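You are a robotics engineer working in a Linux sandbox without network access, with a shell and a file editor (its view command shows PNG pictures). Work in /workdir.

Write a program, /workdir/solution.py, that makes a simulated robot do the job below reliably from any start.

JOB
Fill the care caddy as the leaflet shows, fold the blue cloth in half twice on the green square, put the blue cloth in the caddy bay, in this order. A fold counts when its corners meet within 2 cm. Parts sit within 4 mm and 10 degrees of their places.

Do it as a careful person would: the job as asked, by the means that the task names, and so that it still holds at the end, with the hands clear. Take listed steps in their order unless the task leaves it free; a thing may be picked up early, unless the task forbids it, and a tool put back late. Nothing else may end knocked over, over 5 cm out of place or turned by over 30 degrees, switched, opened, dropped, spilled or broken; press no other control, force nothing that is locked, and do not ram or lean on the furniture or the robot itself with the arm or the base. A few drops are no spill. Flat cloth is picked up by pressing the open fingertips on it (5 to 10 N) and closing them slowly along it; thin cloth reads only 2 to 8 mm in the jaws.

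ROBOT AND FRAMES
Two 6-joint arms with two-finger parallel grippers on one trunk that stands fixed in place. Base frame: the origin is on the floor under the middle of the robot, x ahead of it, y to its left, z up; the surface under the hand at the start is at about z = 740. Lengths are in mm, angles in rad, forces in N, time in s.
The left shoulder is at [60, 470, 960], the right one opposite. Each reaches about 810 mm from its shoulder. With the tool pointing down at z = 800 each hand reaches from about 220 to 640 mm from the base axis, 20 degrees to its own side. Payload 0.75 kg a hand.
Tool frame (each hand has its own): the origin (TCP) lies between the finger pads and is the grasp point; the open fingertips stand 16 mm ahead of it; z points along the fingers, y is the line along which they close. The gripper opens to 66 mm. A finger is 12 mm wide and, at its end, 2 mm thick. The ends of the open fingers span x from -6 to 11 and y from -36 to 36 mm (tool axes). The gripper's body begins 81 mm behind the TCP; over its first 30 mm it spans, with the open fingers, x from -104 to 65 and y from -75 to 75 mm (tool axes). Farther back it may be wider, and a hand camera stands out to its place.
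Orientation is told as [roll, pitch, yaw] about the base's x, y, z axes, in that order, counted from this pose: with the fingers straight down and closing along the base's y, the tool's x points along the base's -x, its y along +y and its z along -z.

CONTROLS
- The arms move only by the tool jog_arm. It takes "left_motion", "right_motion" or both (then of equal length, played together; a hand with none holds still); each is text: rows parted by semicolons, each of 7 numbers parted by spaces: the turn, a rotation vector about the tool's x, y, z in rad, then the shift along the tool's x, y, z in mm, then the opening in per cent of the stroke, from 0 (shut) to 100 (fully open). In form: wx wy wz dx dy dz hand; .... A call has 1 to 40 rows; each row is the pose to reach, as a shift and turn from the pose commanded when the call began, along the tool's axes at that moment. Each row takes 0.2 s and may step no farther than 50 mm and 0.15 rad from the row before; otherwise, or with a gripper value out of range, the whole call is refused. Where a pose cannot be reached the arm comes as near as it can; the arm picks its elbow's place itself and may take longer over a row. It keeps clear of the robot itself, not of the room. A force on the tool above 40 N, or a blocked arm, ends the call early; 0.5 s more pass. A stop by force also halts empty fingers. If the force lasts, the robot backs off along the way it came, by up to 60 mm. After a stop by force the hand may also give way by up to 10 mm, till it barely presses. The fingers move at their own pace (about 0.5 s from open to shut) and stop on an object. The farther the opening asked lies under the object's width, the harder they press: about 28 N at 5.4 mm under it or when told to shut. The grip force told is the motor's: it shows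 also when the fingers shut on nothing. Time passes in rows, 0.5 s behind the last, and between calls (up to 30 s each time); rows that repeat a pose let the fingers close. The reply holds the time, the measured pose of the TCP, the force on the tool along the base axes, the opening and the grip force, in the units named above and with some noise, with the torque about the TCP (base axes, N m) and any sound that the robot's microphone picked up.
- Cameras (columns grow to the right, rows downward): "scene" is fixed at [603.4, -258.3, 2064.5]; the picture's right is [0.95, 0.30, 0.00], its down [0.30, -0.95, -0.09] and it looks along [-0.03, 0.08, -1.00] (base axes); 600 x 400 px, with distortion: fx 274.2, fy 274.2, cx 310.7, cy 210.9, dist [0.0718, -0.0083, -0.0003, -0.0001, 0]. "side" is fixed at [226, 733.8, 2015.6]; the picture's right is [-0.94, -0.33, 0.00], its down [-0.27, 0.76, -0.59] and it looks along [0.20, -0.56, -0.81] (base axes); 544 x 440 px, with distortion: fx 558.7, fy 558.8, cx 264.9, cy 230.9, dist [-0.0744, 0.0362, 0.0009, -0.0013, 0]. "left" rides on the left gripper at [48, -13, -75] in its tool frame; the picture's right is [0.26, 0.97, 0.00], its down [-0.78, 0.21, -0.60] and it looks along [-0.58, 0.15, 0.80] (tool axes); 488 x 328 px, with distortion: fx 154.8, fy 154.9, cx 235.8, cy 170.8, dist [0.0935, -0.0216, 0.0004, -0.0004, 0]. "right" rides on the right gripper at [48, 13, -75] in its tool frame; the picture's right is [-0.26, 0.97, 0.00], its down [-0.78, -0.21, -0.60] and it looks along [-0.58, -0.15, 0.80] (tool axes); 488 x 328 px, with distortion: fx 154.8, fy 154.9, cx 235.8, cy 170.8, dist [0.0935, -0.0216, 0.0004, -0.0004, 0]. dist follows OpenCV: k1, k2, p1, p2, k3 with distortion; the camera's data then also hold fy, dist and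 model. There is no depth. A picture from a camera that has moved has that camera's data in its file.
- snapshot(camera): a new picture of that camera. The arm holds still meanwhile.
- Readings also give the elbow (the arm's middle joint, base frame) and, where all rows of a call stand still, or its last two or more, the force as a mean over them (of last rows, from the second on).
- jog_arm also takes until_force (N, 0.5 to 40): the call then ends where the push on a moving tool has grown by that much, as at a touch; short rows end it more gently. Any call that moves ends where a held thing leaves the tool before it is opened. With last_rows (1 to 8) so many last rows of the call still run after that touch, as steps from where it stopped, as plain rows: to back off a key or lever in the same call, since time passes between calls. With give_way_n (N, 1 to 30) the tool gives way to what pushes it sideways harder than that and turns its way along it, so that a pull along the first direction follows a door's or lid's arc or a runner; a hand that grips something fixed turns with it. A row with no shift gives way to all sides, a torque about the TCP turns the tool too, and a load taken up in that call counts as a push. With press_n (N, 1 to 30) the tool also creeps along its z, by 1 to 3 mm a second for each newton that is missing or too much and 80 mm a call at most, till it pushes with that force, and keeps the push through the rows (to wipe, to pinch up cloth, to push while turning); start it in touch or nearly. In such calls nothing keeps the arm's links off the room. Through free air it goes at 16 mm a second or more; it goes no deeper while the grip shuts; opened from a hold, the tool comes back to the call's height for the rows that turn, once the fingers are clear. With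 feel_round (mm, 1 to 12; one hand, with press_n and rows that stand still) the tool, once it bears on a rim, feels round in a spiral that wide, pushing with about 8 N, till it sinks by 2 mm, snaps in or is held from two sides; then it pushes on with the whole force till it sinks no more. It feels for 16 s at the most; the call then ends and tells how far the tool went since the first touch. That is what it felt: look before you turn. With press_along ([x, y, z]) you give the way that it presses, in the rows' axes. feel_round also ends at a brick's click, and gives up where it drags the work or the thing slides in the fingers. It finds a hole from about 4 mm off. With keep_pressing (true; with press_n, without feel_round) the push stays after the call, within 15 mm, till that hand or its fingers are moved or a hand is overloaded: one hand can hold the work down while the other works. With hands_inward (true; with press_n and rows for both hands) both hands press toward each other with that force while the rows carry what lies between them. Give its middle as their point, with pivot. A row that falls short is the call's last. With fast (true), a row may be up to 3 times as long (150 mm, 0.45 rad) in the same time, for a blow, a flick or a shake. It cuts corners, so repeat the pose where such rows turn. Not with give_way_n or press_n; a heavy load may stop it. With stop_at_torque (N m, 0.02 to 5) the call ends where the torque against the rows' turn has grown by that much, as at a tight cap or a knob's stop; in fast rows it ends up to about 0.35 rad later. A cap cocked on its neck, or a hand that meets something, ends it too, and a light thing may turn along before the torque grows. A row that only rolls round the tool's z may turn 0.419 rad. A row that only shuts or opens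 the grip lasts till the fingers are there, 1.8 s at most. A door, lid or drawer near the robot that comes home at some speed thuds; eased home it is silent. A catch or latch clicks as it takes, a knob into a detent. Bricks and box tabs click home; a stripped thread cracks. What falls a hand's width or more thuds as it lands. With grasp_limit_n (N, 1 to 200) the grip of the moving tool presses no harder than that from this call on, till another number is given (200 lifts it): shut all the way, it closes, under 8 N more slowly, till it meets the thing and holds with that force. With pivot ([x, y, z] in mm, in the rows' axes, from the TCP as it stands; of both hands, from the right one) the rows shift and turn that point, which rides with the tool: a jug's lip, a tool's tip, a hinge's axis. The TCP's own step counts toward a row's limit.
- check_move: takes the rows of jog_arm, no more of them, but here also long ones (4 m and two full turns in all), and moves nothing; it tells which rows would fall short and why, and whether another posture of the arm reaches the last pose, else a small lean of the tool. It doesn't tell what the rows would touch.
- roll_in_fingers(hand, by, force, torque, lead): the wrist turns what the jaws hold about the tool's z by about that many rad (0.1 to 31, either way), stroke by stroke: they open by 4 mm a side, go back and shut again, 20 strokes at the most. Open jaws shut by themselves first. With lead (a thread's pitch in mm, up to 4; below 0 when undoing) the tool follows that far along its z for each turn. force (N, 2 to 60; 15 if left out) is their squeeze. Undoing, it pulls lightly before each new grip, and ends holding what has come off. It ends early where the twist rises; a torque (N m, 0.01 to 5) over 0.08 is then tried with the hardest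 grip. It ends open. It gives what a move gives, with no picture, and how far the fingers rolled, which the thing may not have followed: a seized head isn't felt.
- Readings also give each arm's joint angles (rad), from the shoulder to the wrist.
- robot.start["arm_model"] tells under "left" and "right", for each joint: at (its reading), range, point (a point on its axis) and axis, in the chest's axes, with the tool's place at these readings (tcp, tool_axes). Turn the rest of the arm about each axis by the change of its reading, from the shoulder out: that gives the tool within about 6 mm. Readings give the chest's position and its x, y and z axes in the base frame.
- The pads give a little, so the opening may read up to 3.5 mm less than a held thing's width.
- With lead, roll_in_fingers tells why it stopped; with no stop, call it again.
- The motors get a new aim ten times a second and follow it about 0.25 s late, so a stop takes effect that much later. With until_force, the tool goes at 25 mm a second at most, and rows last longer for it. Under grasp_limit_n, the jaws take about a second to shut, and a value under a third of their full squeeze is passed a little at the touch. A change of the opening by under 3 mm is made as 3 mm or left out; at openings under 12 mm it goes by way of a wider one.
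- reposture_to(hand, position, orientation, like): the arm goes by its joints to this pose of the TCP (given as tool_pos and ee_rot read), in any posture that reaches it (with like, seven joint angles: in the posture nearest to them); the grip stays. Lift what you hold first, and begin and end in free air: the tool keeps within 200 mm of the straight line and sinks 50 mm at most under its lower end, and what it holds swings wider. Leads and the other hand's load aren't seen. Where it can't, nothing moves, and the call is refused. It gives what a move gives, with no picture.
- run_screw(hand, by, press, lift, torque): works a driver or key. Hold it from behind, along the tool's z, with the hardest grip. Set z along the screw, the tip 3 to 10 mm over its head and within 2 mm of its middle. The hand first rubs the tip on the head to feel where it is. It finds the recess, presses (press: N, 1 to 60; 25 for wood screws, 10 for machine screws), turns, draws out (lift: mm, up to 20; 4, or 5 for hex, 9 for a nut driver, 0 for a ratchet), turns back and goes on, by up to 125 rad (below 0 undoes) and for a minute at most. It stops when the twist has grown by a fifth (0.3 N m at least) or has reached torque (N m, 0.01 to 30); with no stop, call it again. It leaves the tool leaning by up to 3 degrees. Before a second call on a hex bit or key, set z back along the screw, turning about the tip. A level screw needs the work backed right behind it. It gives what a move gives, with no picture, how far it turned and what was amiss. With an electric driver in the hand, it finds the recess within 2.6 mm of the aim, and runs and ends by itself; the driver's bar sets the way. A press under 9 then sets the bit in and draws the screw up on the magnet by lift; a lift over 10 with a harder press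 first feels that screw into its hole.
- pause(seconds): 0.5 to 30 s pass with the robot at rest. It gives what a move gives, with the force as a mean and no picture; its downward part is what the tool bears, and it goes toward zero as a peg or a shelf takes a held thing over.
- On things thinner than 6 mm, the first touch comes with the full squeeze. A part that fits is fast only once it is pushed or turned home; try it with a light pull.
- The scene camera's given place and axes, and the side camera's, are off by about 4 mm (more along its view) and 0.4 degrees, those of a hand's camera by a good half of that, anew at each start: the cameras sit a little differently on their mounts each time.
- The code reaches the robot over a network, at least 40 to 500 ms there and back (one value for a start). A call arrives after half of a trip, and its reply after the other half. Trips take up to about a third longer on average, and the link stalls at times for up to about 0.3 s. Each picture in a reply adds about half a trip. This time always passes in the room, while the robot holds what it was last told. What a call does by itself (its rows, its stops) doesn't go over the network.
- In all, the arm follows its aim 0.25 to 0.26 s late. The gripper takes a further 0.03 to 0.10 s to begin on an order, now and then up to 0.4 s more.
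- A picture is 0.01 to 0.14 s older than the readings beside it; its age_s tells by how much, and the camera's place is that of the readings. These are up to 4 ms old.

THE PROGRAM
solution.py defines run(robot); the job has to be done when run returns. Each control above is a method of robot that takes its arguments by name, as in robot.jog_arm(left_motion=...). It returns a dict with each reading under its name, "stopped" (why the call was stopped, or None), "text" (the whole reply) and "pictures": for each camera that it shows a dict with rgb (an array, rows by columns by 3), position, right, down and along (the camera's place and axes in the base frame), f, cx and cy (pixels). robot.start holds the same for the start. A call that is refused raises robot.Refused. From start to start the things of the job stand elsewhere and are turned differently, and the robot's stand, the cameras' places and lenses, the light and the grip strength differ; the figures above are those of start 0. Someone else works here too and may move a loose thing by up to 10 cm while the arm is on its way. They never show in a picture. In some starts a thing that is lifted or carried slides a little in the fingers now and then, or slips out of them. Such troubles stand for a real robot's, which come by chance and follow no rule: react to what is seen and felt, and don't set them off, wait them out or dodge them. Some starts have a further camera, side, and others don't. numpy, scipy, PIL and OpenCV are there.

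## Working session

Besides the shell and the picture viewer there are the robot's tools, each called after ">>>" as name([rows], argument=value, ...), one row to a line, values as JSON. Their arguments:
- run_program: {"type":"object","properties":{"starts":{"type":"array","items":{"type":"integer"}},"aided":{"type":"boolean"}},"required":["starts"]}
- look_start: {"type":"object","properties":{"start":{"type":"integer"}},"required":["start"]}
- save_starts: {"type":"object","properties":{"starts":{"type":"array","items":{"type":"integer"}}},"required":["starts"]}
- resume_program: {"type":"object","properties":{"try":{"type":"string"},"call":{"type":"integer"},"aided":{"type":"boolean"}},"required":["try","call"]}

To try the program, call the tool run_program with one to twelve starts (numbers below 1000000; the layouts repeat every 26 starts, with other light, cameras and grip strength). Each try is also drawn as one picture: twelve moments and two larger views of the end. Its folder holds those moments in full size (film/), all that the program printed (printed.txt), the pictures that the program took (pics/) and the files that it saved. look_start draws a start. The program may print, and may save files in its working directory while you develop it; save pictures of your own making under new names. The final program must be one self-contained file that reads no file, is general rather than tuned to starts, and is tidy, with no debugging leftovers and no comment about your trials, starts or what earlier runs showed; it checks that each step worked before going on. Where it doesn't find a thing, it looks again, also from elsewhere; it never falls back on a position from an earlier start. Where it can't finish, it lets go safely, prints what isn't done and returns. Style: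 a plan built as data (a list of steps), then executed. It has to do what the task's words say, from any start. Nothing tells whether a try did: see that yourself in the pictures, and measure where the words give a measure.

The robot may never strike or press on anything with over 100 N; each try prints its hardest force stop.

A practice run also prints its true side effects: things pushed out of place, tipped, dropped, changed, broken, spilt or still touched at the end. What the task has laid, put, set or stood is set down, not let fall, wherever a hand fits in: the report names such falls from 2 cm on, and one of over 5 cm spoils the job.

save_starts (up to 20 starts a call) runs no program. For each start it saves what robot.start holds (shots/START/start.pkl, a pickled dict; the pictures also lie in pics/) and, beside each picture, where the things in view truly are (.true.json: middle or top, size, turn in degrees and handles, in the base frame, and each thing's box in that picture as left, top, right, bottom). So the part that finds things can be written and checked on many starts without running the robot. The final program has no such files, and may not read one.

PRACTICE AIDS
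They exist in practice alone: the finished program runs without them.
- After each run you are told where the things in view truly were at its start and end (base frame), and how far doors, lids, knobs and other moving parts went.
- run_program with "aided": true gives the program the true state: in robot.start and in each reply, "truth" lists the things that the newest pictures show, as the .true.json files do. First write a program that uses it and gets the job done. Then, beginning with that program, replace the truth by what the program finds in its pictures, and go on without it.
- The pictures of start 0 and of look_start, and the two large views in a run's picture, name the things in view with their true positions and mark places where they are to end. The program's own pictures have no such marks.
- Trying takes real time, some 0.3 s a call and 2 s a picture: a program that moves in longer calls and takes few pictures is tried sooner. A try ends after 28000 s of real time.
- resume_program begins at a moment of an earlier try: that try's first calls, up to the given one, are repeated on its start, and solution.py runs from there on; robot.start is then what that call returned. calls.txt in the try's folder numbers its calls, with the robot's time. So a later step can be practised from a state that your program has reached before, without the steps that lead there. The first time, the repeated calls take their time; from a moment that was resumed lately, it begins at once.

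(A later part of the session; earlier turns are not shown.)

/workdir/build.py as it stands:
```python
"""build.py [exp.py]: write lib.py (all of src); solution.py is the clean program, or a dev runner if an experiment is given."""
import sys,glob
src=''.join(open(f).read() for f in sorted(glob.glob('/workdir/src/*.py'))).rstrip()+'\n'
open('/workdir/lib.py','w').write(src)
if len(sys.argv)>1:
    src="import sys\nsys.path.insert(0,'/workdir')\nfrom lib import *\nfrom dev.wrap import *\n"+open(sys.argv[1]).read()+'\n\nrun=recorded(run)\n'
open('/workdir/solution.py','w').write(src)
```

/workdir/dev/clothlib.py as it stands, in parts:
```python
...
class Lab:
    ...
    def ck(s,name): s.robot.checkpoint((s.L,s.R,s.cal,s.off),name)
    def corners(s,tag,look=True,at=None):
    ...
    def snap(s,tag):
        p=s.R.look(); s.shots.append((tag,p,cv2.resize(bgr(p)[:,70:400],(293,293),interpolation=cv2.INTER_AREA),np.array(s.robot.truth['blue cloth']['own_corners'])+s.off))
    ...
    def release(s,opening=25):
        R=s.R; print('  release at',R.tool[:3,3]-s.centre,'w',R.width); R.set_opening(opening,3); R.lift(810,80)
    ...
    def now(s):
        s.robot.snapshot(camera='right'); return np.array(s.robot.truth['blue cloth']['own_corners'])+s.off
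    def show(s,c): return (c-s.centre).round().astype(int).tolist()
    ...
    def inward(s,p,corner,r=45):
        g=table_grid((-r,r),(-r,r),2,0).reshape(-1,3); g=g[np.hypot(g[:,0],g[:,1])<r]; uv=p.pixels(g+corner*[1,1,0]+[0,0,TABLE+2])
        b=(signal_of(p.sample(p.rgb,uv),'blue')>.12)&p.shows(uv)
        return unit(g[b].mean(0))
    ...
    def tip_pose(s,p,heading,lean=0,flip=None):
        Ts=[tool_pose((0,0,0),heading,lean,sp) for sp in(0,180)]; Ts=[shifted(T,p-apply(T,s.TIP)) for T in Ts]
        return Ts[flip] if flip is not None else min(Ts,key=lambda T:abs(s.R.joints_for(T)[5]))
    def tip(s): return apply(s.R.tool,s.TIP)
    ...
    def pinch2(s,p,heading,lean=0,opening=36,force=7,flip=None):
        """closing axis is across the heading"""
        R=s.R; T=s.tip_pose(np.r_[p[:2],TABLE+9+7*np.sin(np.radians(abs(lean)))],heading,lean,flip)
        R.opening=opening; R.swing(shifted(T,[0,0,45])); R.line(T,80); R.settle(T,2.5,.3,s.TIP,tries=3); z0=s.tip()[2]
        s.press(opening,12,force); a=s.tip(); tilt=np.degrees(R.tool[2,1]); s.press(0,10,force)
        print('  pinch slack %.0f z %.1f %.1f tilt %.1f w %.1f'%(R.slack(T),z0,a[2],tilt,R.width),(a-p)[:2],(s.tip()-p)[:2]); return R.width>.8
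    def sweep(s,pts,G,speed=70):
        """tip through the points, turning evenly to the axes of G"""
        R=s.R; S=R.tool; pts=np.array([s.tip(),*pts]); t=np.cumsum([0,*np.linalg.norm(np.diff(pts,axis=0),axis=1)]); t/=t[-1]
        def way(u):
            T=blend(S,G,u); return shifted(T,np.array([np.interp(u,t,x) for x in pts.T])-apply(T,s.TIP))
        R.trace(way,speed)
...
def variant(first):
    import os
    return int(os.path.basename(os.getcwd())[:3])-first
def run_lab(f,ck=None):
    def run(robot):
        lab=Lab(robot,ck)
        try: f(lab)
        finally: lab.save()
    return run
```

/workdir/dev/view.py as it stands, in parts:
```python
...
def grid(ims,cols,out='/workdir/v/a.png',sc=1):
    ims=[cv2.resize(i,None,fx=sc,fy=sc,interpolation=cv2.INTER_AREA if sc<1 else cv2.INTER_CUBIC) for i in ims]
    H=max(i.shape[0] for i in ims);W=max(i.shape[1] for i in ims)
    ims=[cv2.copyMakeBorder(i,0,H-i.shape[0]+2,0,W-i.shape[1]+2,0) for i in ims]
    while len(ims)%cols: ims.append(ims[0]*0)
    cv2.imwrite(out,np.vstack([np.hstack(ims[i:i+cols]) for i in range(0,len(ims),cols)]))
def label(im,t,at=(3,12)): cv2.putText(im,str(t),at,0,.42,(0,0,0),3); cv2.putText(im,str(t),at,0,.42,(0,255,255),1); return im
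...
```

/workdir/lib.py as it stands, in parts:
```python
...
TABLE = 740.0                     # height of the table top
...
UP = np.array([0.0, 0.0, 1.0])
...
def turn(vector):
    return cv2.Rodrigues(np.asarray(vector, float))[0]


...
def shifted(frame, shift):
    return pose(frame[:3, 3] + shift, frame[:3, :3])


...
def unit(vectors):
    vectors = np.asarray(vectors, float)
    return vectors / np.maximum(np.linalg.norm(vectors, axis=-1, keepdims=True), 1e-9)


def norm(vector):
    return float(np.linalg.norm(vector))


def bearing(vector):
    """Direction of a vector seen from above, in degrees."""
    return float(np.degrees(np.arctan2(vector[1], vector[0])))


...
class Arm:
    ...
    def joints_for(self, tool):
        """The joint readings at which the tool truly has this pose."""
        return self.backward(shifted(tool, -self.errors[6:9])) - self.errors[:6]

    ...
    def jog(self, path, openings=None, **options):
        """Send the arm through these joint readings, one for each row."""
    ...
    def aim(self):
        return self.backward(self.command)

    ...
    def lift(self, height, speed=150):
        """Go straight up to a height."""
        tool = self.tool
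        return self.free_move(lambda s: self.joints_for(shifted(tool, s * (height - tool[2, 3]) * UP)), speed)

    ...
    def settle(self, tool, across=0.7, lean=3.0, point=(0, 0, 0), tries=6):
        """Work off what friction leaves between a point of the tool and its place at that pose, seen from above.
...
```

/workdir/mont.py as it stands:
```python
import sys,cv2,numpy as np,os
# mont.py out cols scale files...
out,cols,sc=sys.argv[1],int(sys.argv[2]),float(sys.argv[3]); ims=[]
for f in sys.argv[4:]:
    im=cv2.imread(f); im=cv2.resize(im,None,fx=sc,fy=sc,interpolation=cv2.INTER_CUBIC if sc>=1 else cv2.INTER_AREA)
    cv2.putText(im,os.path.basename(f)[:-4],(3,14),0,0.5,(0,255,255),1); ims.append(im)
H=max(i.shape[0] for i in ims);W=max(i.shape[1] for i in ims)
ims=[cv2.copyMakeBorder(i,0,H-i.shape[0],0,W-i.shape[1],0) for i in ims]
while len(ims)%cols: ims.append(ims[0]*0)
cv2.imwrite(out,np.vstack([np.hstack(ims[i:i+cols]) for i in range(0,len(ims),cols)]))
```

View /workdir/runs/018_start24/shots.png

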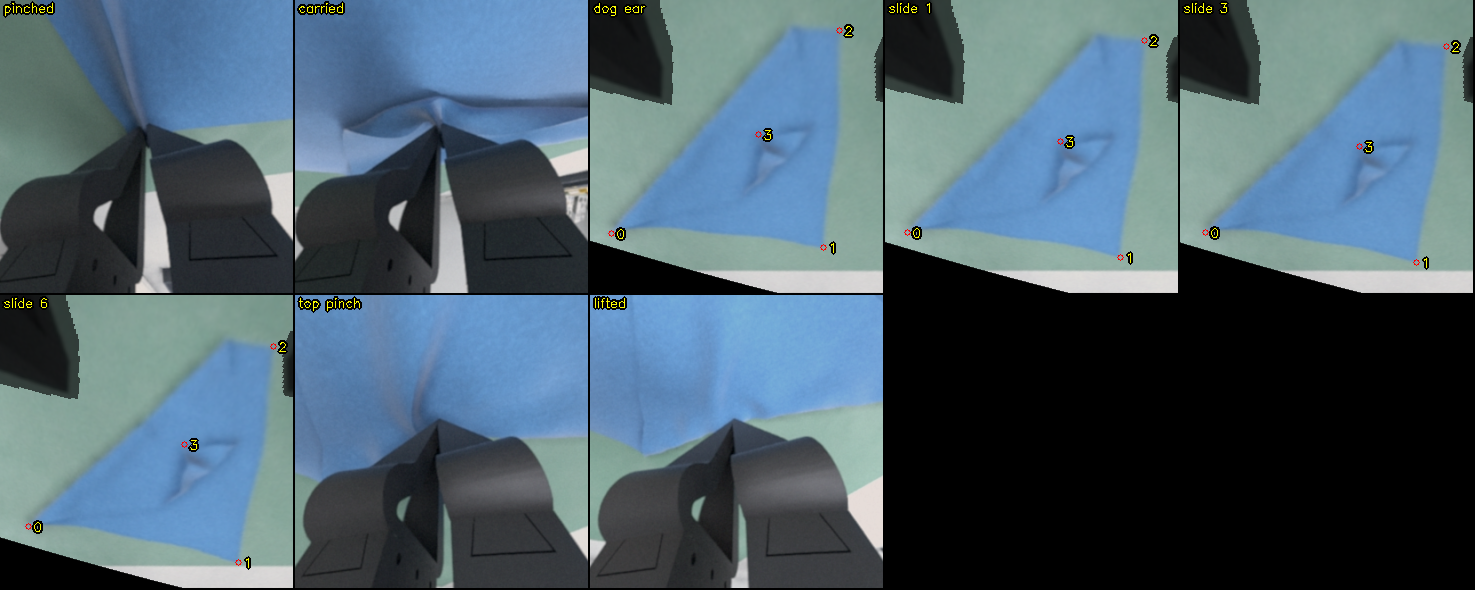

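```bash
cd /workdir && cat >> dev/clothlib.py <<'E'
def enh(im):
    l=cv2.cvtColor(im,cv2.COLOR_BGR2LAB).astype(np.float32); b=(im[...,0].astype(int)-im[...,1])>20
    if b.sum()>100:
        m=np.median(l[...,0][b]); l[...,0]=np.where(b,(l[...,0]-m)*4+140,l[...,0])
    return cv2.cvtColor(l.clip(0,255).astype(np.uint8),cv2.COLOR_LAB2BGR)
def _save(s): grid([label(enh(im),t) for t,p,im,c in s.shots],getattr(s,'cols',5),'shots.png'); pickle.dump(s.shots,open('shots.pkl','wb'))
Lab.save=_save
def flat(v): return unit(np.asarray(v,float)*[1,1,0])
def flip_over(s,p,in0,q,out1,W=46,height=110,low=8,sweep=60,tag='',via=None,lean=0,look=False):
    """pinch at p (closing along in0); material point p ends at q, in0 turned to out1"""
    R=s.R; tb=(bearing(out1)-bearing(in0)+180)%360-180
    best=min((0,1),key=lambda f:max(abs(R.joints_for(s.tip_pose(p,bearing(in0)+90,0,f))[5]),abs(R.joints_for(s.tip_pose(p,bearing(in0)+90,0,f))[5]+0*tb),abs(R.joints_for(s.tip_pose(q,bearing(out1)+90,0,f))[5])))
    if not s.pinch2(p,bearing(in0)+90,0,W,flip=best): s.release(W); return False
    if look: s.snap(tag+' pinched')
    e=np.r_[(q-out1*W/2)[:2],TABLE+low]; G=s.tip_pose(e,bearing(out1)+90,0,best)
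    a=s.tip(); mid=(a+e)/2 if via is None else via
    s.sweep([np.r_[mid[:2],TABLE+height],e+UP*4],shifted(G,UP*4)); R.settle(G,2,2,s.TIP,tries=2)
    s.snap(tag+' carried'); print('  carried w %.1f'%R.width,(s.tip()-e),s.show(s.shots[-1][3]))
    S=R.tool; S=shifted(S,UP*(e[2]-s.tip()[2])); n=8
    path=[R.joints_for(shifted(S,out1*sweep*(k+1)/n)) for k in range(n)]; lead=R.aim()-R.joints
    R.jog([j+lead for j in path],np.minimum(np.arange(1,n+1)*2*sweep/n,45)); print('  swept',s.tip()-e)
    R.lift(810,80); return True
E
cat > exp/cloth8.py <<'E'
from dev.clothlib import *
def main(s):
    R=s.R; s.cols=4; V=variant(19); W=46
    for t in range(3):
        c=s.now(); A,B,D,C=c[3],c[0],c[2],c[1]
        e=flat(B-A); d=flat(D-A)
        if V==0: ok=flip_over(s,A+14*e+29*d,d,D+14*e-29*d,d,W,tag='A')
        else: ok=flip_over(s,A+35*flat(e+d),flat(e+d),D+35*flat(e-d),flat(d-e),W,tag='A')
        if ok: break
    c=s.corners('A done'); s.ck('A done')
    for t in range(3):
        i=s.inward(s.shots[-1][1],c[0]); A,B,D,C=c[3],c[0],c[2],c[1]; e=flat(C-D); d=np.cross(e,UP); d*=-np.sign(d[1])
        print('inward',bearing(i))
        via=(B+C)/2
        if V==0:
            dd=turn([0,0,np.radians(-45)])@i; ee=turn([0,0,np.radians(45)])@i
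            ok=flip_over(s,B+14*ee+29*dd,dd,C-14*e-29*d,d,W,tag='B',via=via)
        else: ok=flip_over(s,B+35*i,i,C-35*flat(e+d),flat(e+d),W,tag='B',via=via)
        c=s.corners('B done')
        if ok: break
    s.ck('B done')
run=run_lab(main,'/workdir/runs/008_start24/ck_0047.pkl')
E
python build.py exp/cloth8.py
```

```text
(no output)
```

>>> resume_program(try="008_start24", call=47, aided=true)

```text
start 24: the program ran to its end; ended at 201 s after 25 calls; force stops 0; side effects: none; picture: runs/019_start24/film.png
truly, at the start (base frame, mm): grease tub middle [373.0, 199.0, 764.0], turned 75.0 degrees; oil bottle middle [365.0, 24.0, 785.0], turned -178.0 degrees; red nozzle brush middle [331.0, -69.0, 793.0], turned -57.0 degrees; yellow nozzle brush middle [345.0, -159.0, 793.0], turned -97.0 degrees; purple nozzle brush middle [284.0, -88.0, 793.0], turned -58.0 degrees; grease tub lid middle [318.0, 100.0, 746.0], turned 104.0 degrees; oil bottle cap middle [329.0, -208.0, 749.0], turned 140.0 degrees; blue cloth middle [506.0, -219.0, 741.0], its own corners [[357.0, -76.0, 741.0], [363.0, -357.0, 741.0], [646.0, -356.0, 741.0], [641.0, -76.0, 743.0]], 100% lying open; green square top [577.0, -565.0, 740.0], turned 90.0 degrees; caddy bay top [512.0, 50.0, 744.0], turned 90.0 degrees; care caddy middle [512.0, 105.0, 750.0], turned -90.0 degrees; caddy leaflet middle [747.0, 32.0, 873.0], turned -91.0 degrees
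truly, at the end (base frame, mm): grease tub middle [373.0, 199.0, 764.0], turned 75.0 degrees; oil bottle middle [365.0, 24.0, 785.0], turned -178.0 degrees; red nozzle brush middle [331.0, -69.0, 793.0], turned -57.0 degrees; yellow nozzle brush middle [345.0, -159.0, 793.0], turned -97.0 degrees; purple nozzle brush middle [284.0, -88.0, 793.0], turned -58.0 degrees; grease tub lid middle [318.0, 100.0, 746.0], turned 104.0 degrees; oil bottle cap middle [328.0, -212.0, 749.0], turned -88.0 degrees; blue cloth middle [474.0, -519.0, 747.0], its own corners [[339.0, -546.0, 753.0], [330.0, -589.0, 741.0], [613.0, -601.0, 741.0], [577.0, -532.0, 744.0]], 52% lying open; green square top [577.0, -565.0, 740.0], turned 90.0 degrees; caddy bay top [512.0, 50.0, 744.0], turned 90.0 degrees; fuse carton middle [562.0, 663.0, 750.0], turned -96.0 degrees; white spares box right front ear middle [480.0, 770.0, 741.0], turned to -0.0 degrees (shut 90.0, open 0.0); care caddy middle [512.0, 105.0, 750.0], turned -90.0 degrees; filter cartridge middle [652.0, 668.0, 750.0], turned -90.0 degrees
truly, parts that move: white spares box right front ear turns from 90 (shut) to 0 (open) degrees: -0 at the start, -0 to -0 on the way, -0 at the end
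   [54] stopped in row 8 (right hand): the held thing left the tool; the commanded pose is now the measured one ['stopped in row 8 (right hand): the held thing left the tool; the commanded pose is now the measured one']
  pinch slack 43 z 745.6 741.8 tilt 0.2 w 9.9 [2.8 0.8] [5.2 2.8]
  carried w 2.7 [0.4 1.1 5.7] [[-7, 126, 1], [-106, -108, 1], [176, -138, 1], [139, -71, 4]]
  swept [  1.6 -58.3  -0.3]
A done [[-7, 129, 1], [-106, -108, 1], [175, -140, 1], [155, -78, 4]] top 764.0 open 0.67
== checkpoint 60 A done
inward -94.81594798893788
  pinch slack 52 z 750.7 741.9 tilt 0.5 w 3.1 [2.  0.8] [2.1 1.1]
  carried w 2.7 [ 1.1 -0.4 11.5] [[-99, -54, 18], [-108, -118, 1], [175, -131, 1], [138, -62, 4]]
  swept [-13.2 -56.7  -1.8]
B done [[-99, -76, 13], [-108, -119, 1], [175, -131, 1], [139, -62, 4]] top 775.0 open 0.52
== checkpoint 72 B done
calls 25 wall 68 cpu 1
```

>>> resume_program(try="008_start24", call=47, aided=true)

```text
start 24: the program ran to its end; ended at 203 s after 27 calls; force stops 0; side effects: none; picture: runs/020_start24/film.png
truly, at the start (base frame, mm): grease tub middle [373.0, 199.0, 764.0], turned 75.0 degrees; oil bottle middle [365.0, 24.0, 785.0], turned -178.0 degrees; red nozzle brush middle [331.0, -69.0, 793.0], turned -57.0 degrees; yellow nozzle brush middle [345.0, -159.0, 793.0], turned -97.0 degrees; purple nozzle brush middle [284.0, -88.0, 793.0], turned -58.0 degrees; grease tub lid middle [318.0, 100.0, 746.0], turned 104.0 degrees; oil bottle cap middle [329.0, -208.0, 749.0], turned 140.0 degrees; blue cloth middle [506.0, -219.0, 741.0], its own corners [[357.0, -76.0, 741.0], [363.0, -357.0, 741.0], [646.0, -356.0, 741.0], [641.0, -76.0, 743.0]], 100% lying open; green square top [577.0, -565.0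, 740.0], turned 90.0 degrees; caddy bay top [512.0, 50.0, 744.0], turned 90.0 degrees; care caddy middle [512.0, 105.0, 750.0], turned -90.0 degrees; caddy leaflet middle [747.0, 32.0, 873.0], turned -91.0 degrees
truly, at the end (base frame, mm): grease tub middle [373.0, 199.0, 764.0], turned 75.0 degrees; oil bottle middle [365.0, 24.0, 785.0], turned -178.0 degrees; red nozzle brush middle [331.0, -69.0, 793.0], turned -57.0 degrees; yellow nozzle brush middle [345.0, -159.0, 793.0], turned -97.0 degrees; purple nozzle brush middle [284.0, -88.0, 793.0], turned -58.0 degrees; grease tub lid middle [318.0, 100.0, 746.0], turned 104.0 degrees; oil bottle cap middle [328.0, -212.0, 749.0], turned -88.0 degrees; blue cloth middle [362.0, -552.0, 747.0], its own corners [[364.0, -520.0, 769.0], [216.0, -621.0, 727.0], [496.0, -600.0, 741.0], [461.0, -610.0, 759.0]], 45% lying open; green square top [577.0, -565.0, 740.0], turned 90.0 degrees; caddy bay top [512.0, 50.0, 744.0], turned 90.0 degrees; fuse carton middle [562.0, 663.0, 750.0], turned -96.0 degrees; white spares box right front ear middle [480.0, 770.0, 741.0], turned to -0.0 degrees (shut 90.0, open 0.0); care caddy middle [512.0, 105.0, 750.0], turned -90.0 degrees; filter cartridge middle [652.0, 668.0, 750.0], turned -90.0 degrees
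truly, parts that move: white spares box right front ear turns from 90 (shut) to 0 (open) degrees: -0 at the start, -0 to -0 on the way, -0 at the end
  pinch slack 48 z 747.4 741.4 tilt 0.5 w 2.3 [1.7 0.4] [3.7 1.4]
  carried w 2.3 [ 0.3 -1.4  8.6] [[-61, 53, 9], [-121, -106, 1], [161, -134, 1], [102, -89, 8]]
  swept [ 41.4 -38.9  -1.8]
A done [[-61, 54, 9], [-121, -106, 1], [161, -134, 1], [122, -136, 21]] top 777.0 open 0.55
== checkpoint 61 A done
inward -56.36540930382533
  pinch slack 41 z 751.5 743.2 tilt 0.2 w 1.7 [-0.3  0.2] [-0.2  0.4]
  carried w 1.5 [ 0.4 -0.5 12.1] [[-59, -19, 35], [-189, -115, 3], [94, -106, 1], [58, -115, 19]]
  swept [-43.6 -38.2  -2.4]
B done [[-74, -50, 29], [-222, -151, -13], [58, -130, 1], [23, -140, 19]] top 778.0 open 0.45
== checkpoint 74 B done
calls 27 wall 96 cpu 1
```

```bash
cd /workdir && python mont.py v/a.png 1 1 runs/019_start24/shots.png runs/020_start24/shots.png
```

```text
(no output)
```

View /workdir/v/a.png

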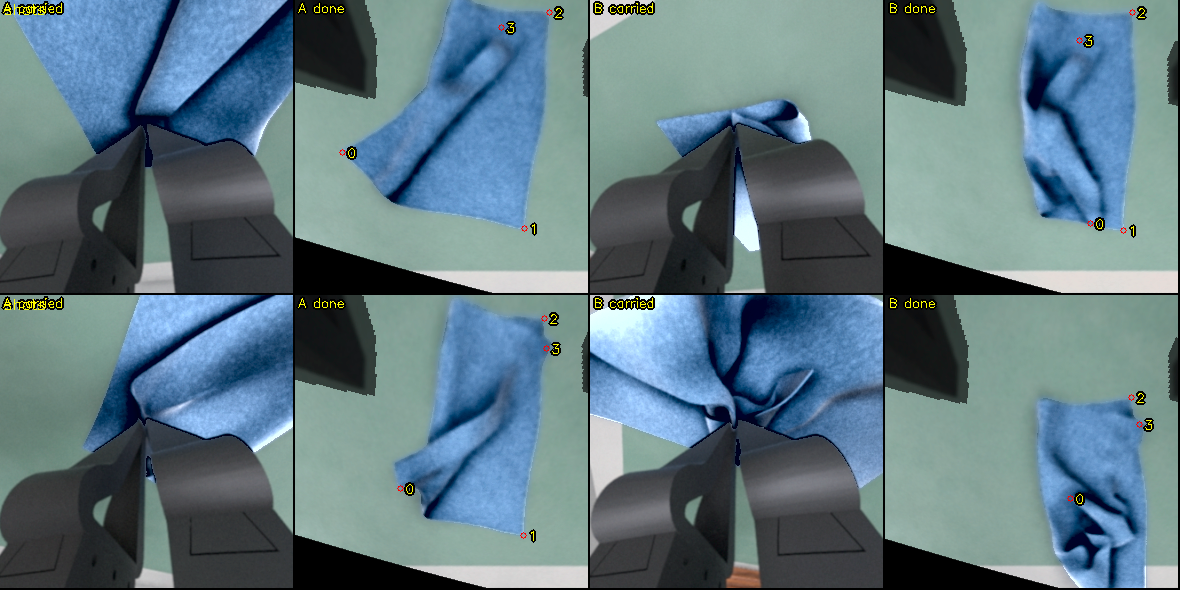

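>>> resume_program(try="008_start24", call=47, aided=true)

```text
start 24: the program ran to its end; ended at 210 s after 32 calls; force stops 0; side effects: none; picture: runs/021_start24/film.png
truly, at the start (base frame, mm): grease tub middle [373.0, 199.0, 764.0], turned 75.0 degrees; oil bottle middle [365.0, 24.0, 785.0], turned -178.0 degrees; red nozzle brush middle [331.0, -69.0, 793.0], turned -57.0 degrees; yellow nozzle brush middle [345.0, -159.0, 793.0], turned -97.0 degrees; purple nozzle brush middle [284.0, -88.0, 793.0], turned -58.0 degrees; grease tub lid middle [318.0, 100.0, 746.0], turned 104.0 degrees; oil bottle cap middle [329.0, -208.0, 749.0], turned 140.0 degrees; blue cloth middle [506.0, -219.0, 741.0], its own corners [[357.0, -76.0, 741.0], [363.0, -357.0, 741.0], [646.0, -356.0, 741.0], [641.0, -76.0, 743.0]], 100% lying open; green square top [577.0, -565.0, 740.0], turned 90.0 degrees; caddy bay top [512.0, 50.0, 744.0], turned 90.0 degrees; care caddy middle [512.0, 105.0, 750.0], turned -90.0 degrees; caddy leaflet middle [747.0, 32.0, 873.0], turned -91.0 degrees
truly, at the end (base frame, mm): grease tub middle [373.0, 199.0, 764.0], turned 75.0 degrees; oil bottle middle [365.0, 24.0, 785.0], turned -178.0 degrees; red nozzle brush middle [331.0, -69.0, 793.0], turned -57.0 degrees; yellow nozzle brush middle [345.0, -159.0, 793.0], turned -97.0 degrees; purple nozzle brush middle [284.0, -88.0, 793.0], turned -58.0 degrees; grease tub lid middle [318.0, 100.0, 746.0], turned 104.0 degrees; oil bottle cap middle [328.0, -212.0, 749.0], turned -88.0 degrees; blue cloth middle [463.0, -583.0, 745.0], its own corners [[319.0, -549.0, 741.0], [316.0, -614.0, 741.0], [596.0, -655.0, 741.0], [580.0, -595.0, 761.0]],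 44% lying open; green square top [577.0, -565.0, 740.0], turned 90.0 degrees; caddy bay top [512.0, 50.0, 744.0], turned 90.0 degrees; care caddy middle [512.0, 105.0, 750.0], turned -90.0 degrees
truly, parts that move: white spares box right front ear turns from 90 (shut) to 0 (open) degrees: -0 at the start, -0 to -0 on the way, -0 at the end
observer [ 330. -200.  900.]
  pinch slack 43 z 746.6 741.7 tilt 0.2 w 2.7 [2.8 0.6] [4.8 1.9]
  slack 44.51093174626987
   A half tip [132. -18.  55.] w 2.5 [[-30, 161, 1], [-123, -102, 1], [155, -159, 1], [142, -2, 53]]
   A end tip [ 127. -148.   34.] w 2.5 [[9, 61, 1], [-116, -98, 1], [152, -194, 1], [139, -133, 32]]
   A free tip [ 124. -148.   71.] w 39.7 [[6, 61, 1], [-116, -98, 1], [152, -194, 1], [156, -134, 8]]
A done [[6, 61, 1], [-116, -98, 1], [152, -194, 1], [156, -134, 8]] top 768.0 open 0.53
== checkpoint 65 A done
inward -93.85268777176135
  pinch slack 52 z 750.6 741.7 tilt -0.2 w 2.5 [ 0.9 -0.7] [2.4 0.6]
  slack 39.67018187519204
   B half tip [-54. -42.  62.] w 2.1 [[-59, -21, 50], [-116, -98, 1], [151, -194, 1], [152, -132, 17]]
   B end tip [-104. -114.   38.] w 2.1 [[-117, -96, 26], [-122, -144, 1], [158, -185, 1], [141, -124, 22]]
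   B free tip [-105. -114.   81.] w 40.1 [[-119, -79, 1], [-122, -144, 1], [158, -185, 1], [142, -125, 21]]
B done [[-119, -79, 1], [-122, -144, 1], [158, -185, 1], [142, -125, 21]] top 765.0 open 0.44
== checkpoint 79 B done
calls 32 wall 86 cpu 1
```

>>> resume_program(try="008_start24", call=47, aided=true)

```text
start 24: the program ran to its end; ended at 204 s after 33 calls; force stops 0; side effects: none; picture: runs/022_start24/film.png
truly, at the start (base frame, mm): grease tub middle [373.0, 199.0, 764.0], turned 75.0 degrees; oil bottle middle [365.0, 24.0, 785.0], turned -178.0 degrees; red nozzle brush middle [331.0, -69.0, 793.0], turned -57.0 degrees; yellow nozzle brush middle [345.0, -159.0, 793.0], turned -97.0 degrees; purple nozzle brush middle [284.0, -88.0, 793.0], turned -58.0 degrees; grease tub lid middle [318.0, 100.0, 746.0], turned 104.0 degrees; oil bottle cap middle [329.0, -208.0, 749.0], turned 140.0 degrees; blue cloth middle [506.0, -219.0, 741.0], its own corners [[357.0, -76.0, 741.0], [363.0, -357.0, 741.0], [646.0, -356.0, 741.0], [641.0, -76.0, 743.0]], 100% lying open; green square top [577.0, -565.0, 740.0], turned 90.0 degrees; caddy bay top [512.0, 50.0, 744.0], turned 90.0 degrees; care caddy middle [512.0, 105.0, 750.0], turned -90.0 degrees; caddy leaflet middle [747.0, 32.0, 873.0], turned -91.0 degrees
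truly, at the end (base frame, mm): grease tub middle [373.0, 199.0, 764.0], turned 75.0 degrees; oil bottle middle [365.0, 24.0, 785.0], turned -178.0 degrees; red nozzle brush middle [331.0, -69.0, 793.0], turned -57.0 degrees; yellow nozzle brush middle [345.0, -159.0, 793.0], turned -97.0 degrees; purple nozzle brush middle [284.0, -88.0, 793.0], turned -58.0 degrees; grease tub lid middle [318.0, 100.0, 746.0], turned 104.0 degrees; oil bottle cap middle [328.0, -212.0, 749.0], turned -88.0 degrees; blue cloth middle [489.0, -560.0, 743.0], its own corners [[374.0, -468.0, 741.0], [322.0, -562.0, 741.0], [557.0, -719.0, 741.0], [550.0, -657.0, 755.0]], 67% lying open; green square top [577.0, -565.0, 740.0], turned 90.0 degrees; caddy bay top [512.0, 50.0, 744.0], turned 90.0 degrees; care caddy middle [512.0, 105.0, 750.0], turned -90.0 degrees
truly, parts that move: white spares box right front ear turns from 90 (shut) to 0 (open) degrees: -0 at the start, -0 to -0 on the way, -0 at the end
observer [ 330. -200.  900.]
  pinch slack 48 z 746.8 741.4 tilt 0.5 w 2.3 [3.  0.4] [5.  1.7]
  slack 50.39412044086011
   A half tip [120. -16.  54.] w 2.1 [[-88, 103, 1], [-125, -97, 1], [150, -169, 1], [121, -7, 45]]
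   A end tip [ 117. -148.   34.] w 2.1 [[-61, 1, 2], [-111, -98, 1], [123, -259, 1], [113, -139, 26]]
   A free tip [ 115. -148.   73.] w 40.1 [[-64, 1, 1], [-111, -98, 1], [123, -259, 1], [123, -201, 15]]
A done [[-64, 1, 1], [-111, -98, 1], [123, -259, 1], [123, -201, 15]] top 769.0 open 0.66
== checkpoint 66 A done
inward -24.353184471892156
   [71] stopped in row 9 (right hand): the held thing left the tool; the commanded pose is now the measured one ['stopped in row 9 (right hand): the held thing left the tool; the commanded pose is now the measured one']
  pinch slack 44 z 750.5 741.7 tilt -0.1 w 4.2 [ 1.  -0.4] [2.2 1.4]
  slack 45.210160710829
   B half tip [-58. -69.  55.] w 0.0 [[-64, 2, 1], [-116, -92, 1], [119, -249, 1], [112, -187, 15]]
   B end tip [ -87. -125.   30.] w 0.0 [[-64, 2, 1], [-116, -92, 1], [119, -249, 1], [112, -187, 15]]
   B free tip [ -88. -124.   73.] w 39.9 [[-64, 2, 1], [-116, -92, 1], [119, -249, 1], [112, -187, 15]]
B done [[-64, 2, 1], [-116, -92, 1], [119, -249, 1], [112, -187, 15]] top 757.0 open 0.67
== checkpoint 80 B done
calls 33 wall 78 cpu 1
```

```bash
cd /workdir && python mont.py v/a.png 1 1 runs/021_start24/shots.png runs/022_start24/shots.png
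```

```text
(no output)
```

View /workdir/v/a.png

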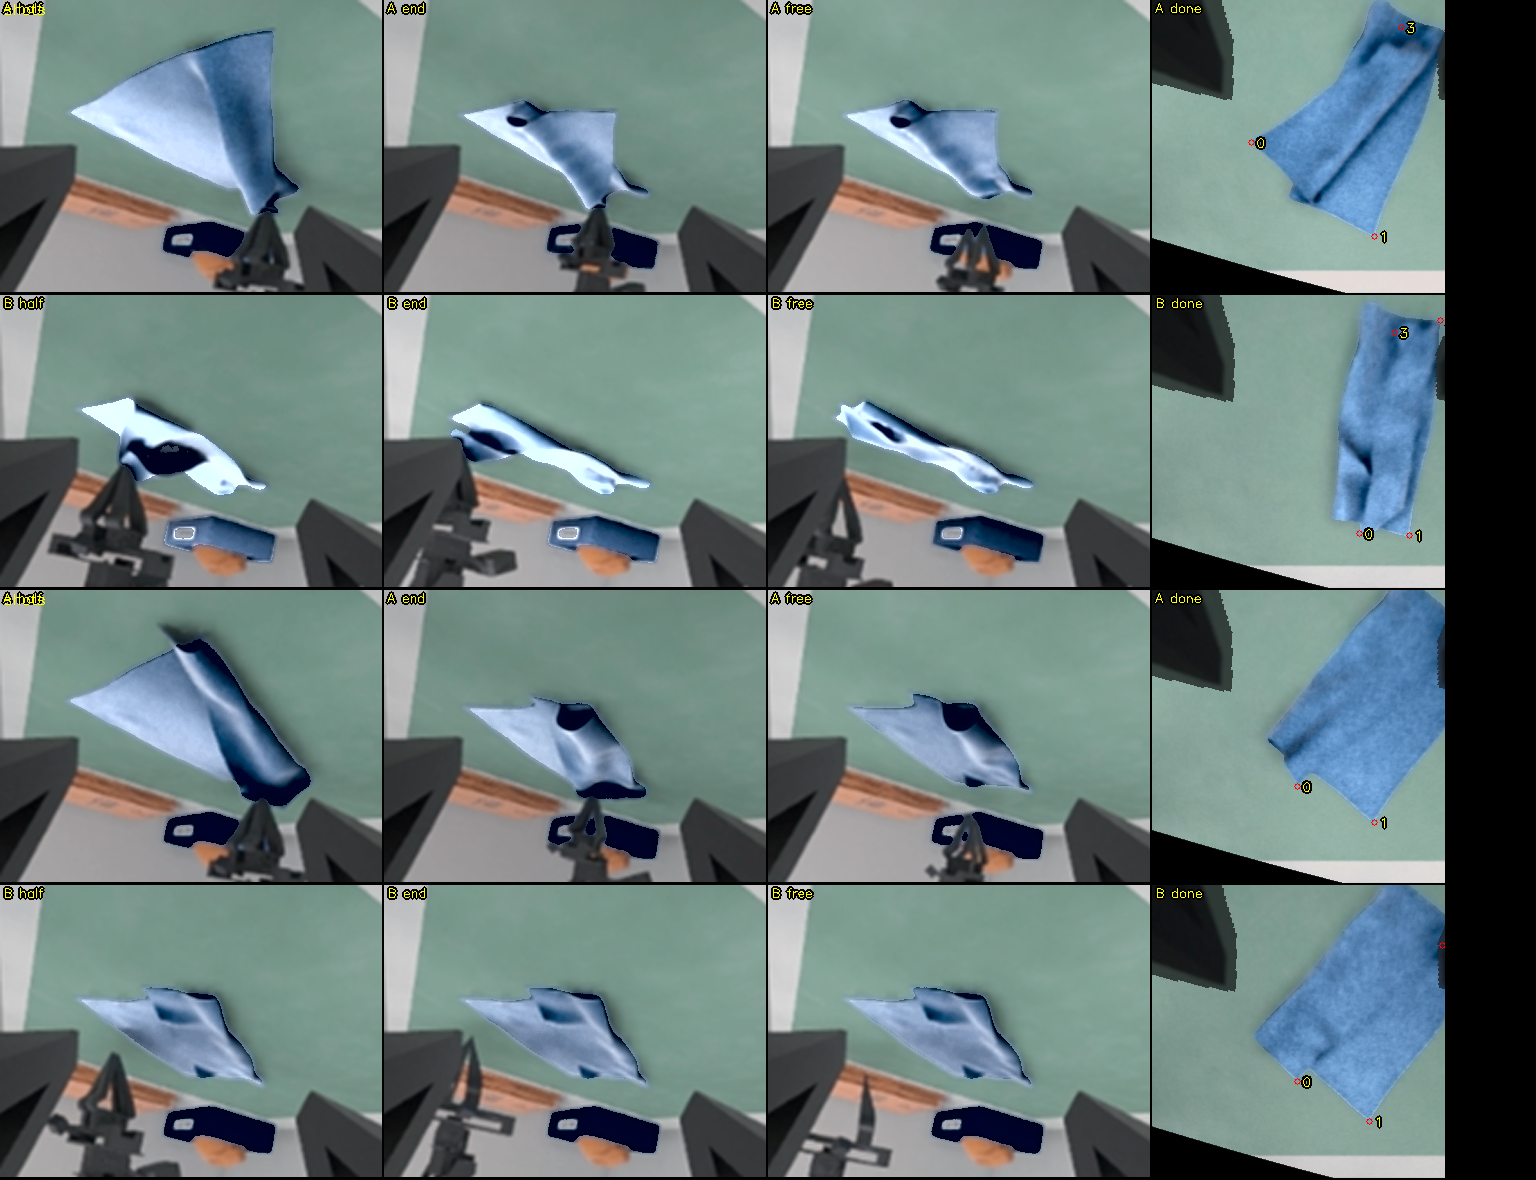

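```bash
cd /workdir && python - <<'E'
import pickle,glob,numpy as np,cv2
import sys; sys.path.insert(0,'.')
seen=set(); out=[]
for f in sorted(glob.glob('runs/0[0-2]*/log.pkl')):
    try: st,log=pickle.load(open(f,'rb'))
    except Exception as e: continue
    for n,kw,r in log:
        for t in r.get('truth',[]) or []:
            if t['name']=='blue cloth':
                c=np.array(t['corners']); o=np.array(t['own_corners'])
                for p in c:
                    d=np.linalg.norm(o-p,axis=1); k=d.argmin()
                    if 3<d[k]<150 and p[2]<746 and o[k,2]<746: out.append(round(d[k]))
from collections import Counter
print(sorted(Counter(out).items()))
from lib import *
from dev.view import *
S=pickle.load(open('runs/020_start24/shots.pkl','rb')); T=pickle.load(open('runs/019_start24/shots.pkl','rb'))
ims=[cv2.resize(bgr(p)[60:230,130:360],None,fx=3,fy=3,interpolation=cv2.INTER_CUBIC) for p in (S[2][1],T[2][1])]
grid(ims,2)
E
```

```text
Traceback (most recent call last):
  File "<stdin>", line 7, in <module>
ValueError: too many values to unpack (expected 3)
```

View /workdir/v/a.png

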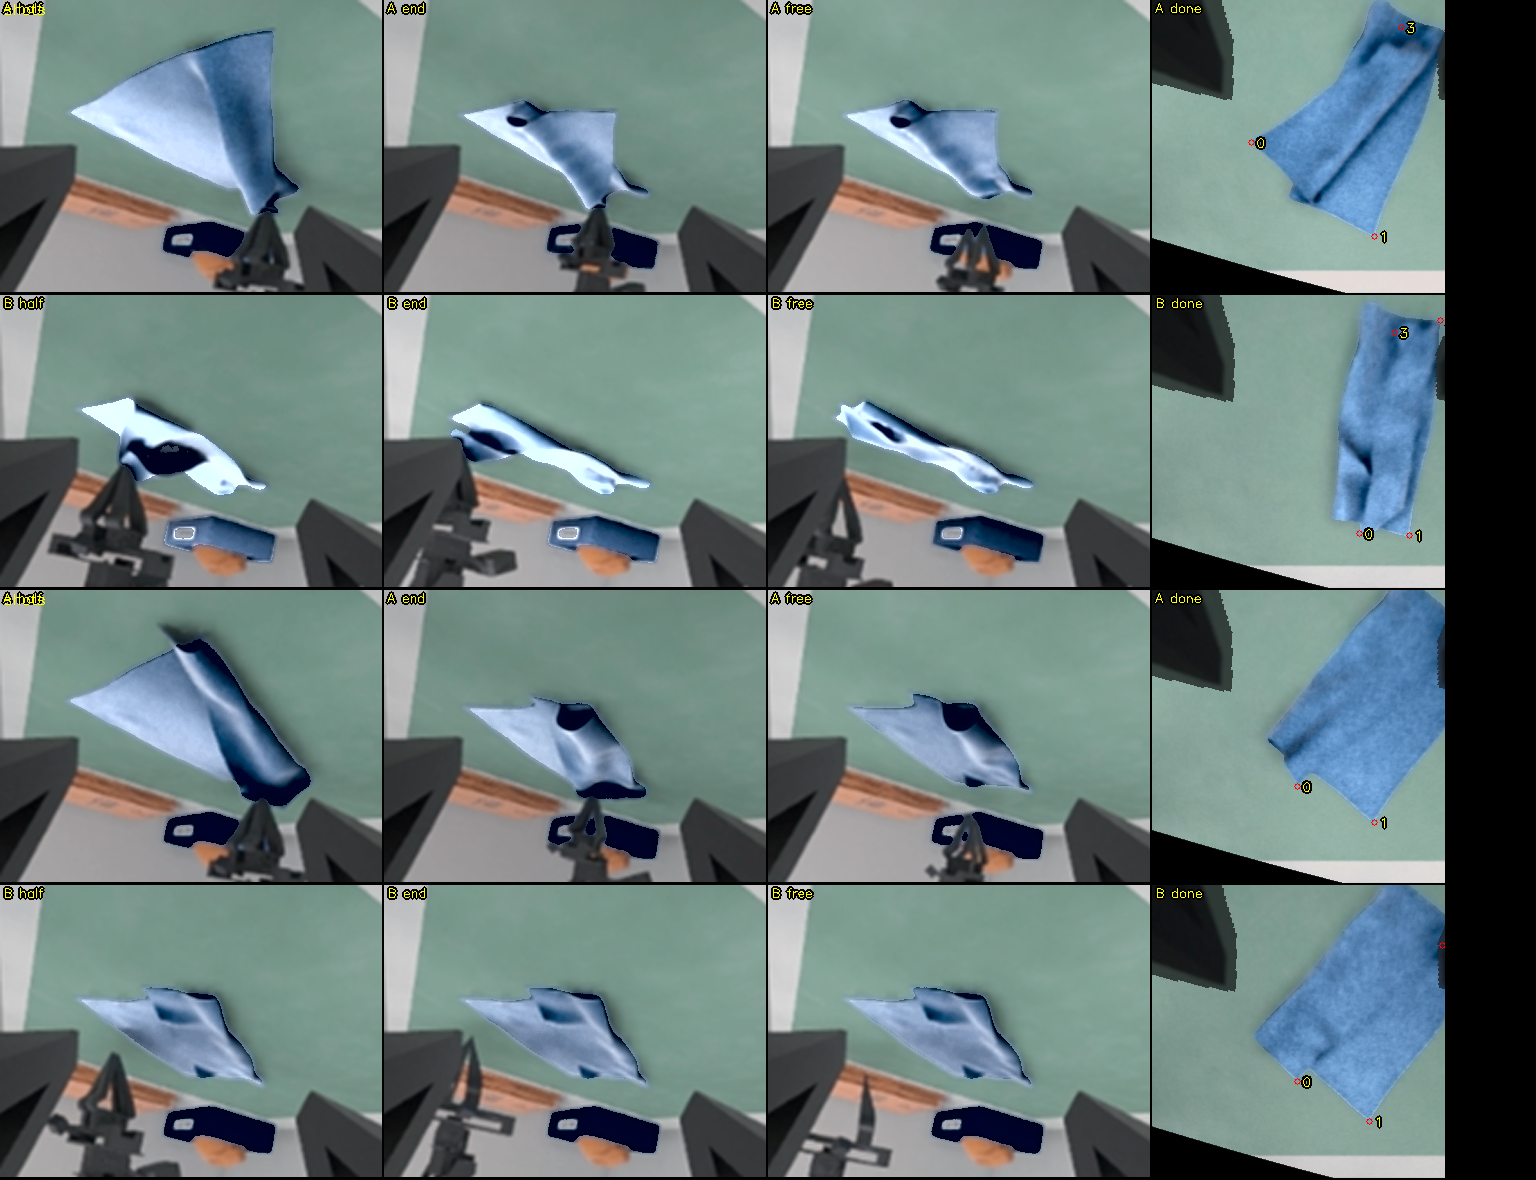

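```bash
cd /workdir && python - <<'E'
import pickle,glob,numpy as np,cv2
import sys; sys.path.insert(0,'.')
out=[]
for f in sorted(glob.glob('runs/0[0-2]*/log.pkl')):
    try: st,log=pickle.load(open(f,'rb'))
    except Exception as e: continue
    for e in log:
        r=[x for x in e if isinstance(x,dict) and 'text' in x][0]
        for t in r.get('truth',[]) or []:
            if t['name']=='blue cloth':
                c=np.array(t['corners']); o=np.array(t['own_corners'])
                for p in c:
                    d=np.linalg.norm(o-p,axis=1); k=d.argmin()
                    if 3<d[k]<150 and p[2]<746 and o[k,2]<746: out.append(round(d[k]))
from collections import Counter
print(sorted(Counter(out).items()))
from lib import *
from dev.view import *
S=pickle.load(open('runs/020_start24/shots.pkl','rb')); T=pickle.load(open('runs/019_start24/shots.pkl','rb'))
ims=[cv2.resize(bgr(p)[60:230,130:360],None,fx=2.5,fy=2.5,interpolation=cv2.INTER_CUBIC) for p in (S[2][1],T[2][1])]
grid(ims,2,'v/b.png')
E
```

```text
Traceback (most recent call last):
  File "<stdin>", line 8, in <module>
IndexError: list index out of range
```

View /workdir/v/b.png

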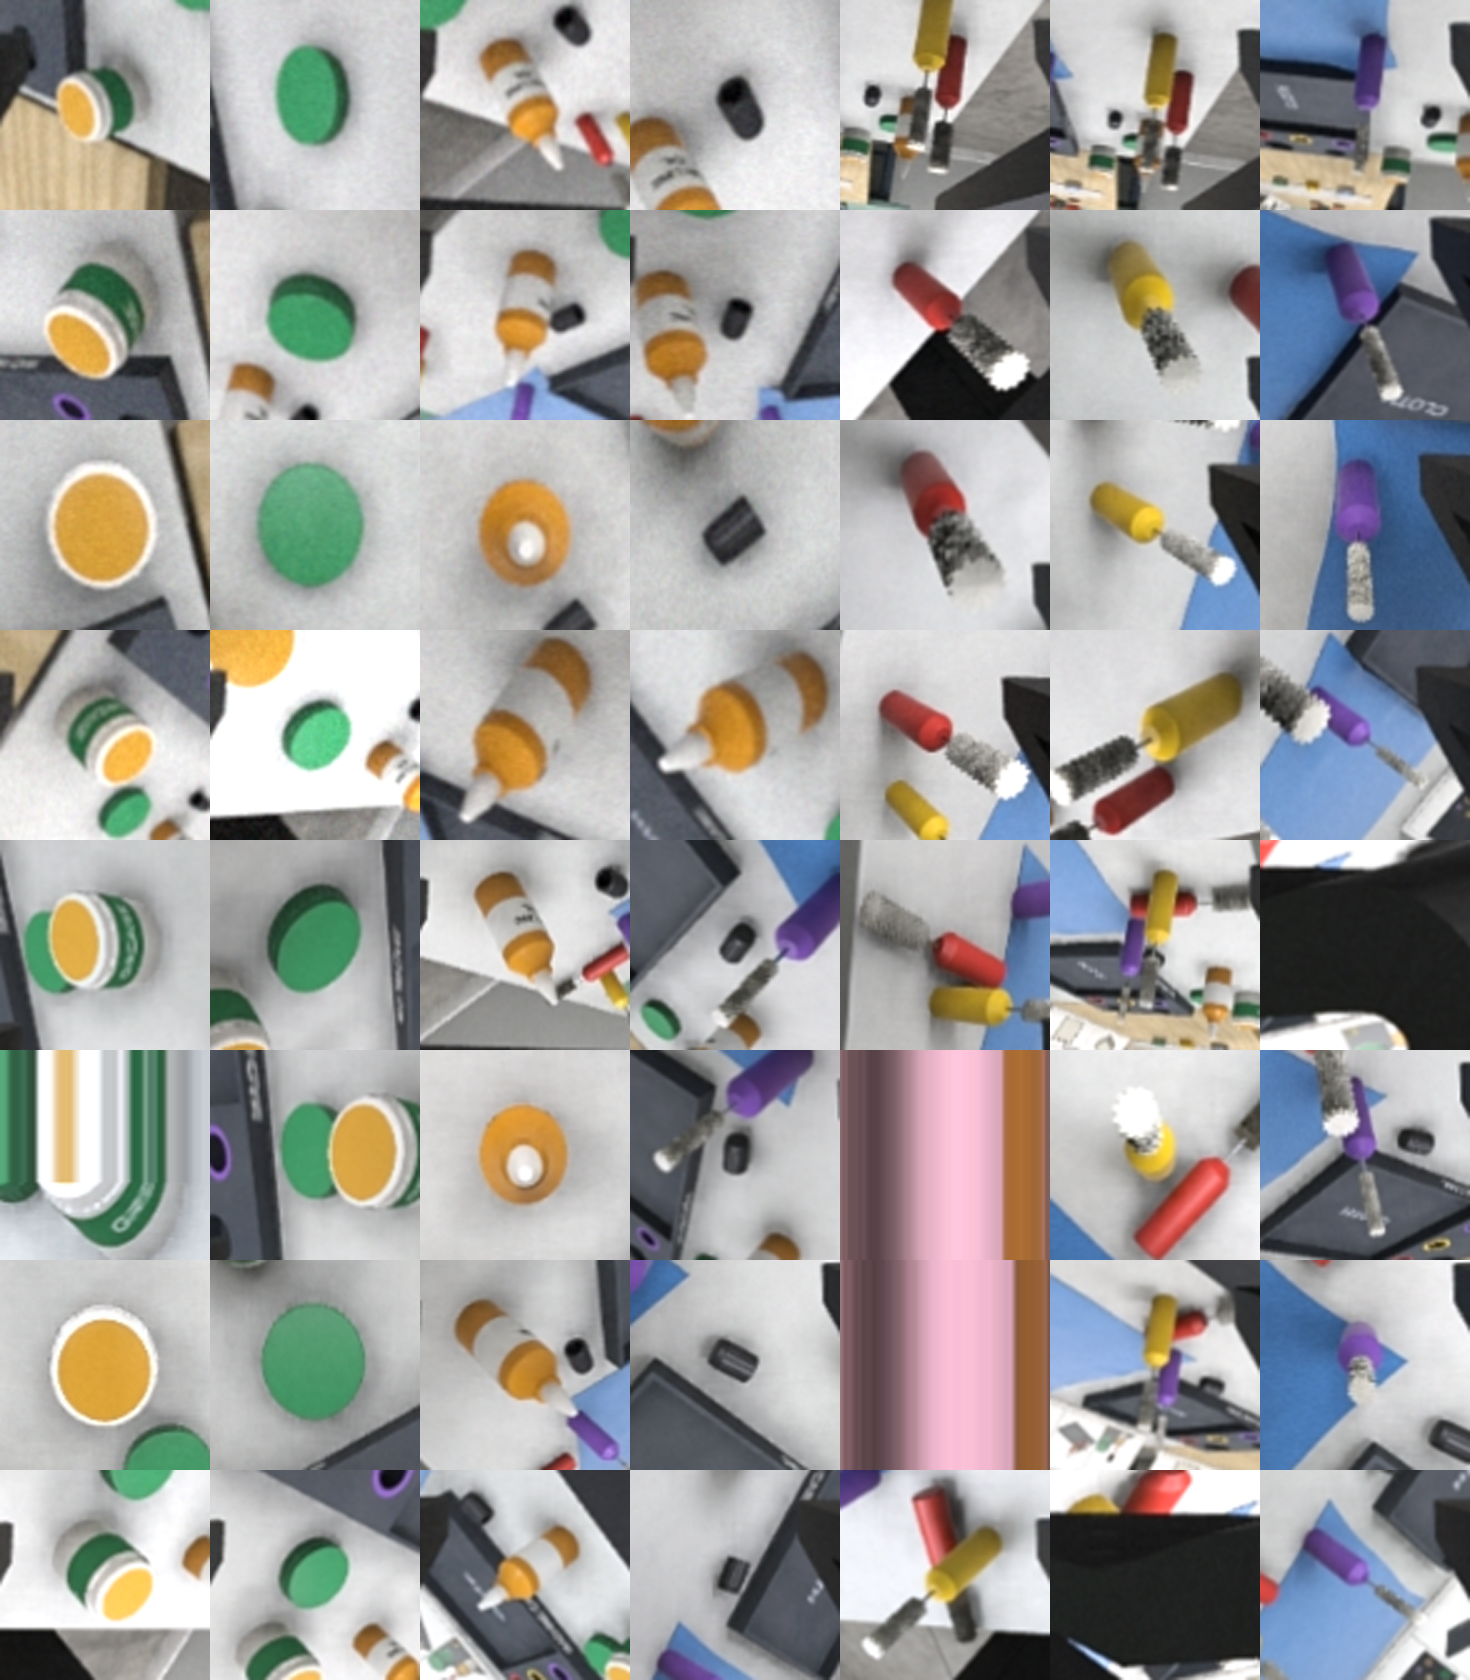

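```bash
cd /workdir && python - <<'E'
import pickle,glob,numpy as np,cv2
import sys; sys.path.insert(0,'.')
out=[]
for f in sorted(glob.glob('runs/0*/log.pkl')):
    if int(f[5:8])<8: continue
    st,log=pickle.load(open(f,'rb'))
    for n,kw,r in log:
        for t in r.get('truth',[]) or []:
            if t['name']=='blue cloth':
                c=np.array(t['corners']); o=np.array(t['own_corners'])
                for p in c:
                    d=np.linalg.norm(o-p,axis=1); k=d.argmin()
                    if 3<d[k]<150 and p[2]<746 and o[k,2]<746: out.append(round(d[k]))
from collections import Counter
print(sorted(Counter(out).items()))
from lib import *
from dev.view import *
S=pickle.load(open('runs/020_start24/shots.pkl','rb')); T=pickle.load(open('runs/019_start24/shots.pkl','rb'))
ims=[cv2.resize(bgr(p)[60:230,130:360],None,fx=2.5,fy=2.5,interpolation=cv2.INTER_CUBIC) for p in (S[2][1],T[2][1])]
grid(ims,2,'v/b.png'); print('ok')
E
```

```text
[(4, 8), (5, 30), (10, 7), (13, 1), (17, 5), (18, 7), (20, 3), (23, 3), (35, 2), (37, 1), (42, 5), (50, 1), (51, 4), (52, 1), (68, 3), (69, 4), (70, 1), (71, 10), (72, 22), (73, 1), (74, 1), (76, 3), (77, 3), (78, 12), (82, 5), (83, 2), (84, 3), (87, 10), (92, 1), (97, 1), (104, 1), (106, 13), (107, 2), (114, 1), (115, 2), (118, 9), (119, 4), (120, 5), (122, 15), (123, 4), (124, 19), (125, 18), (132, 1), (139, 1)]
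ok
```

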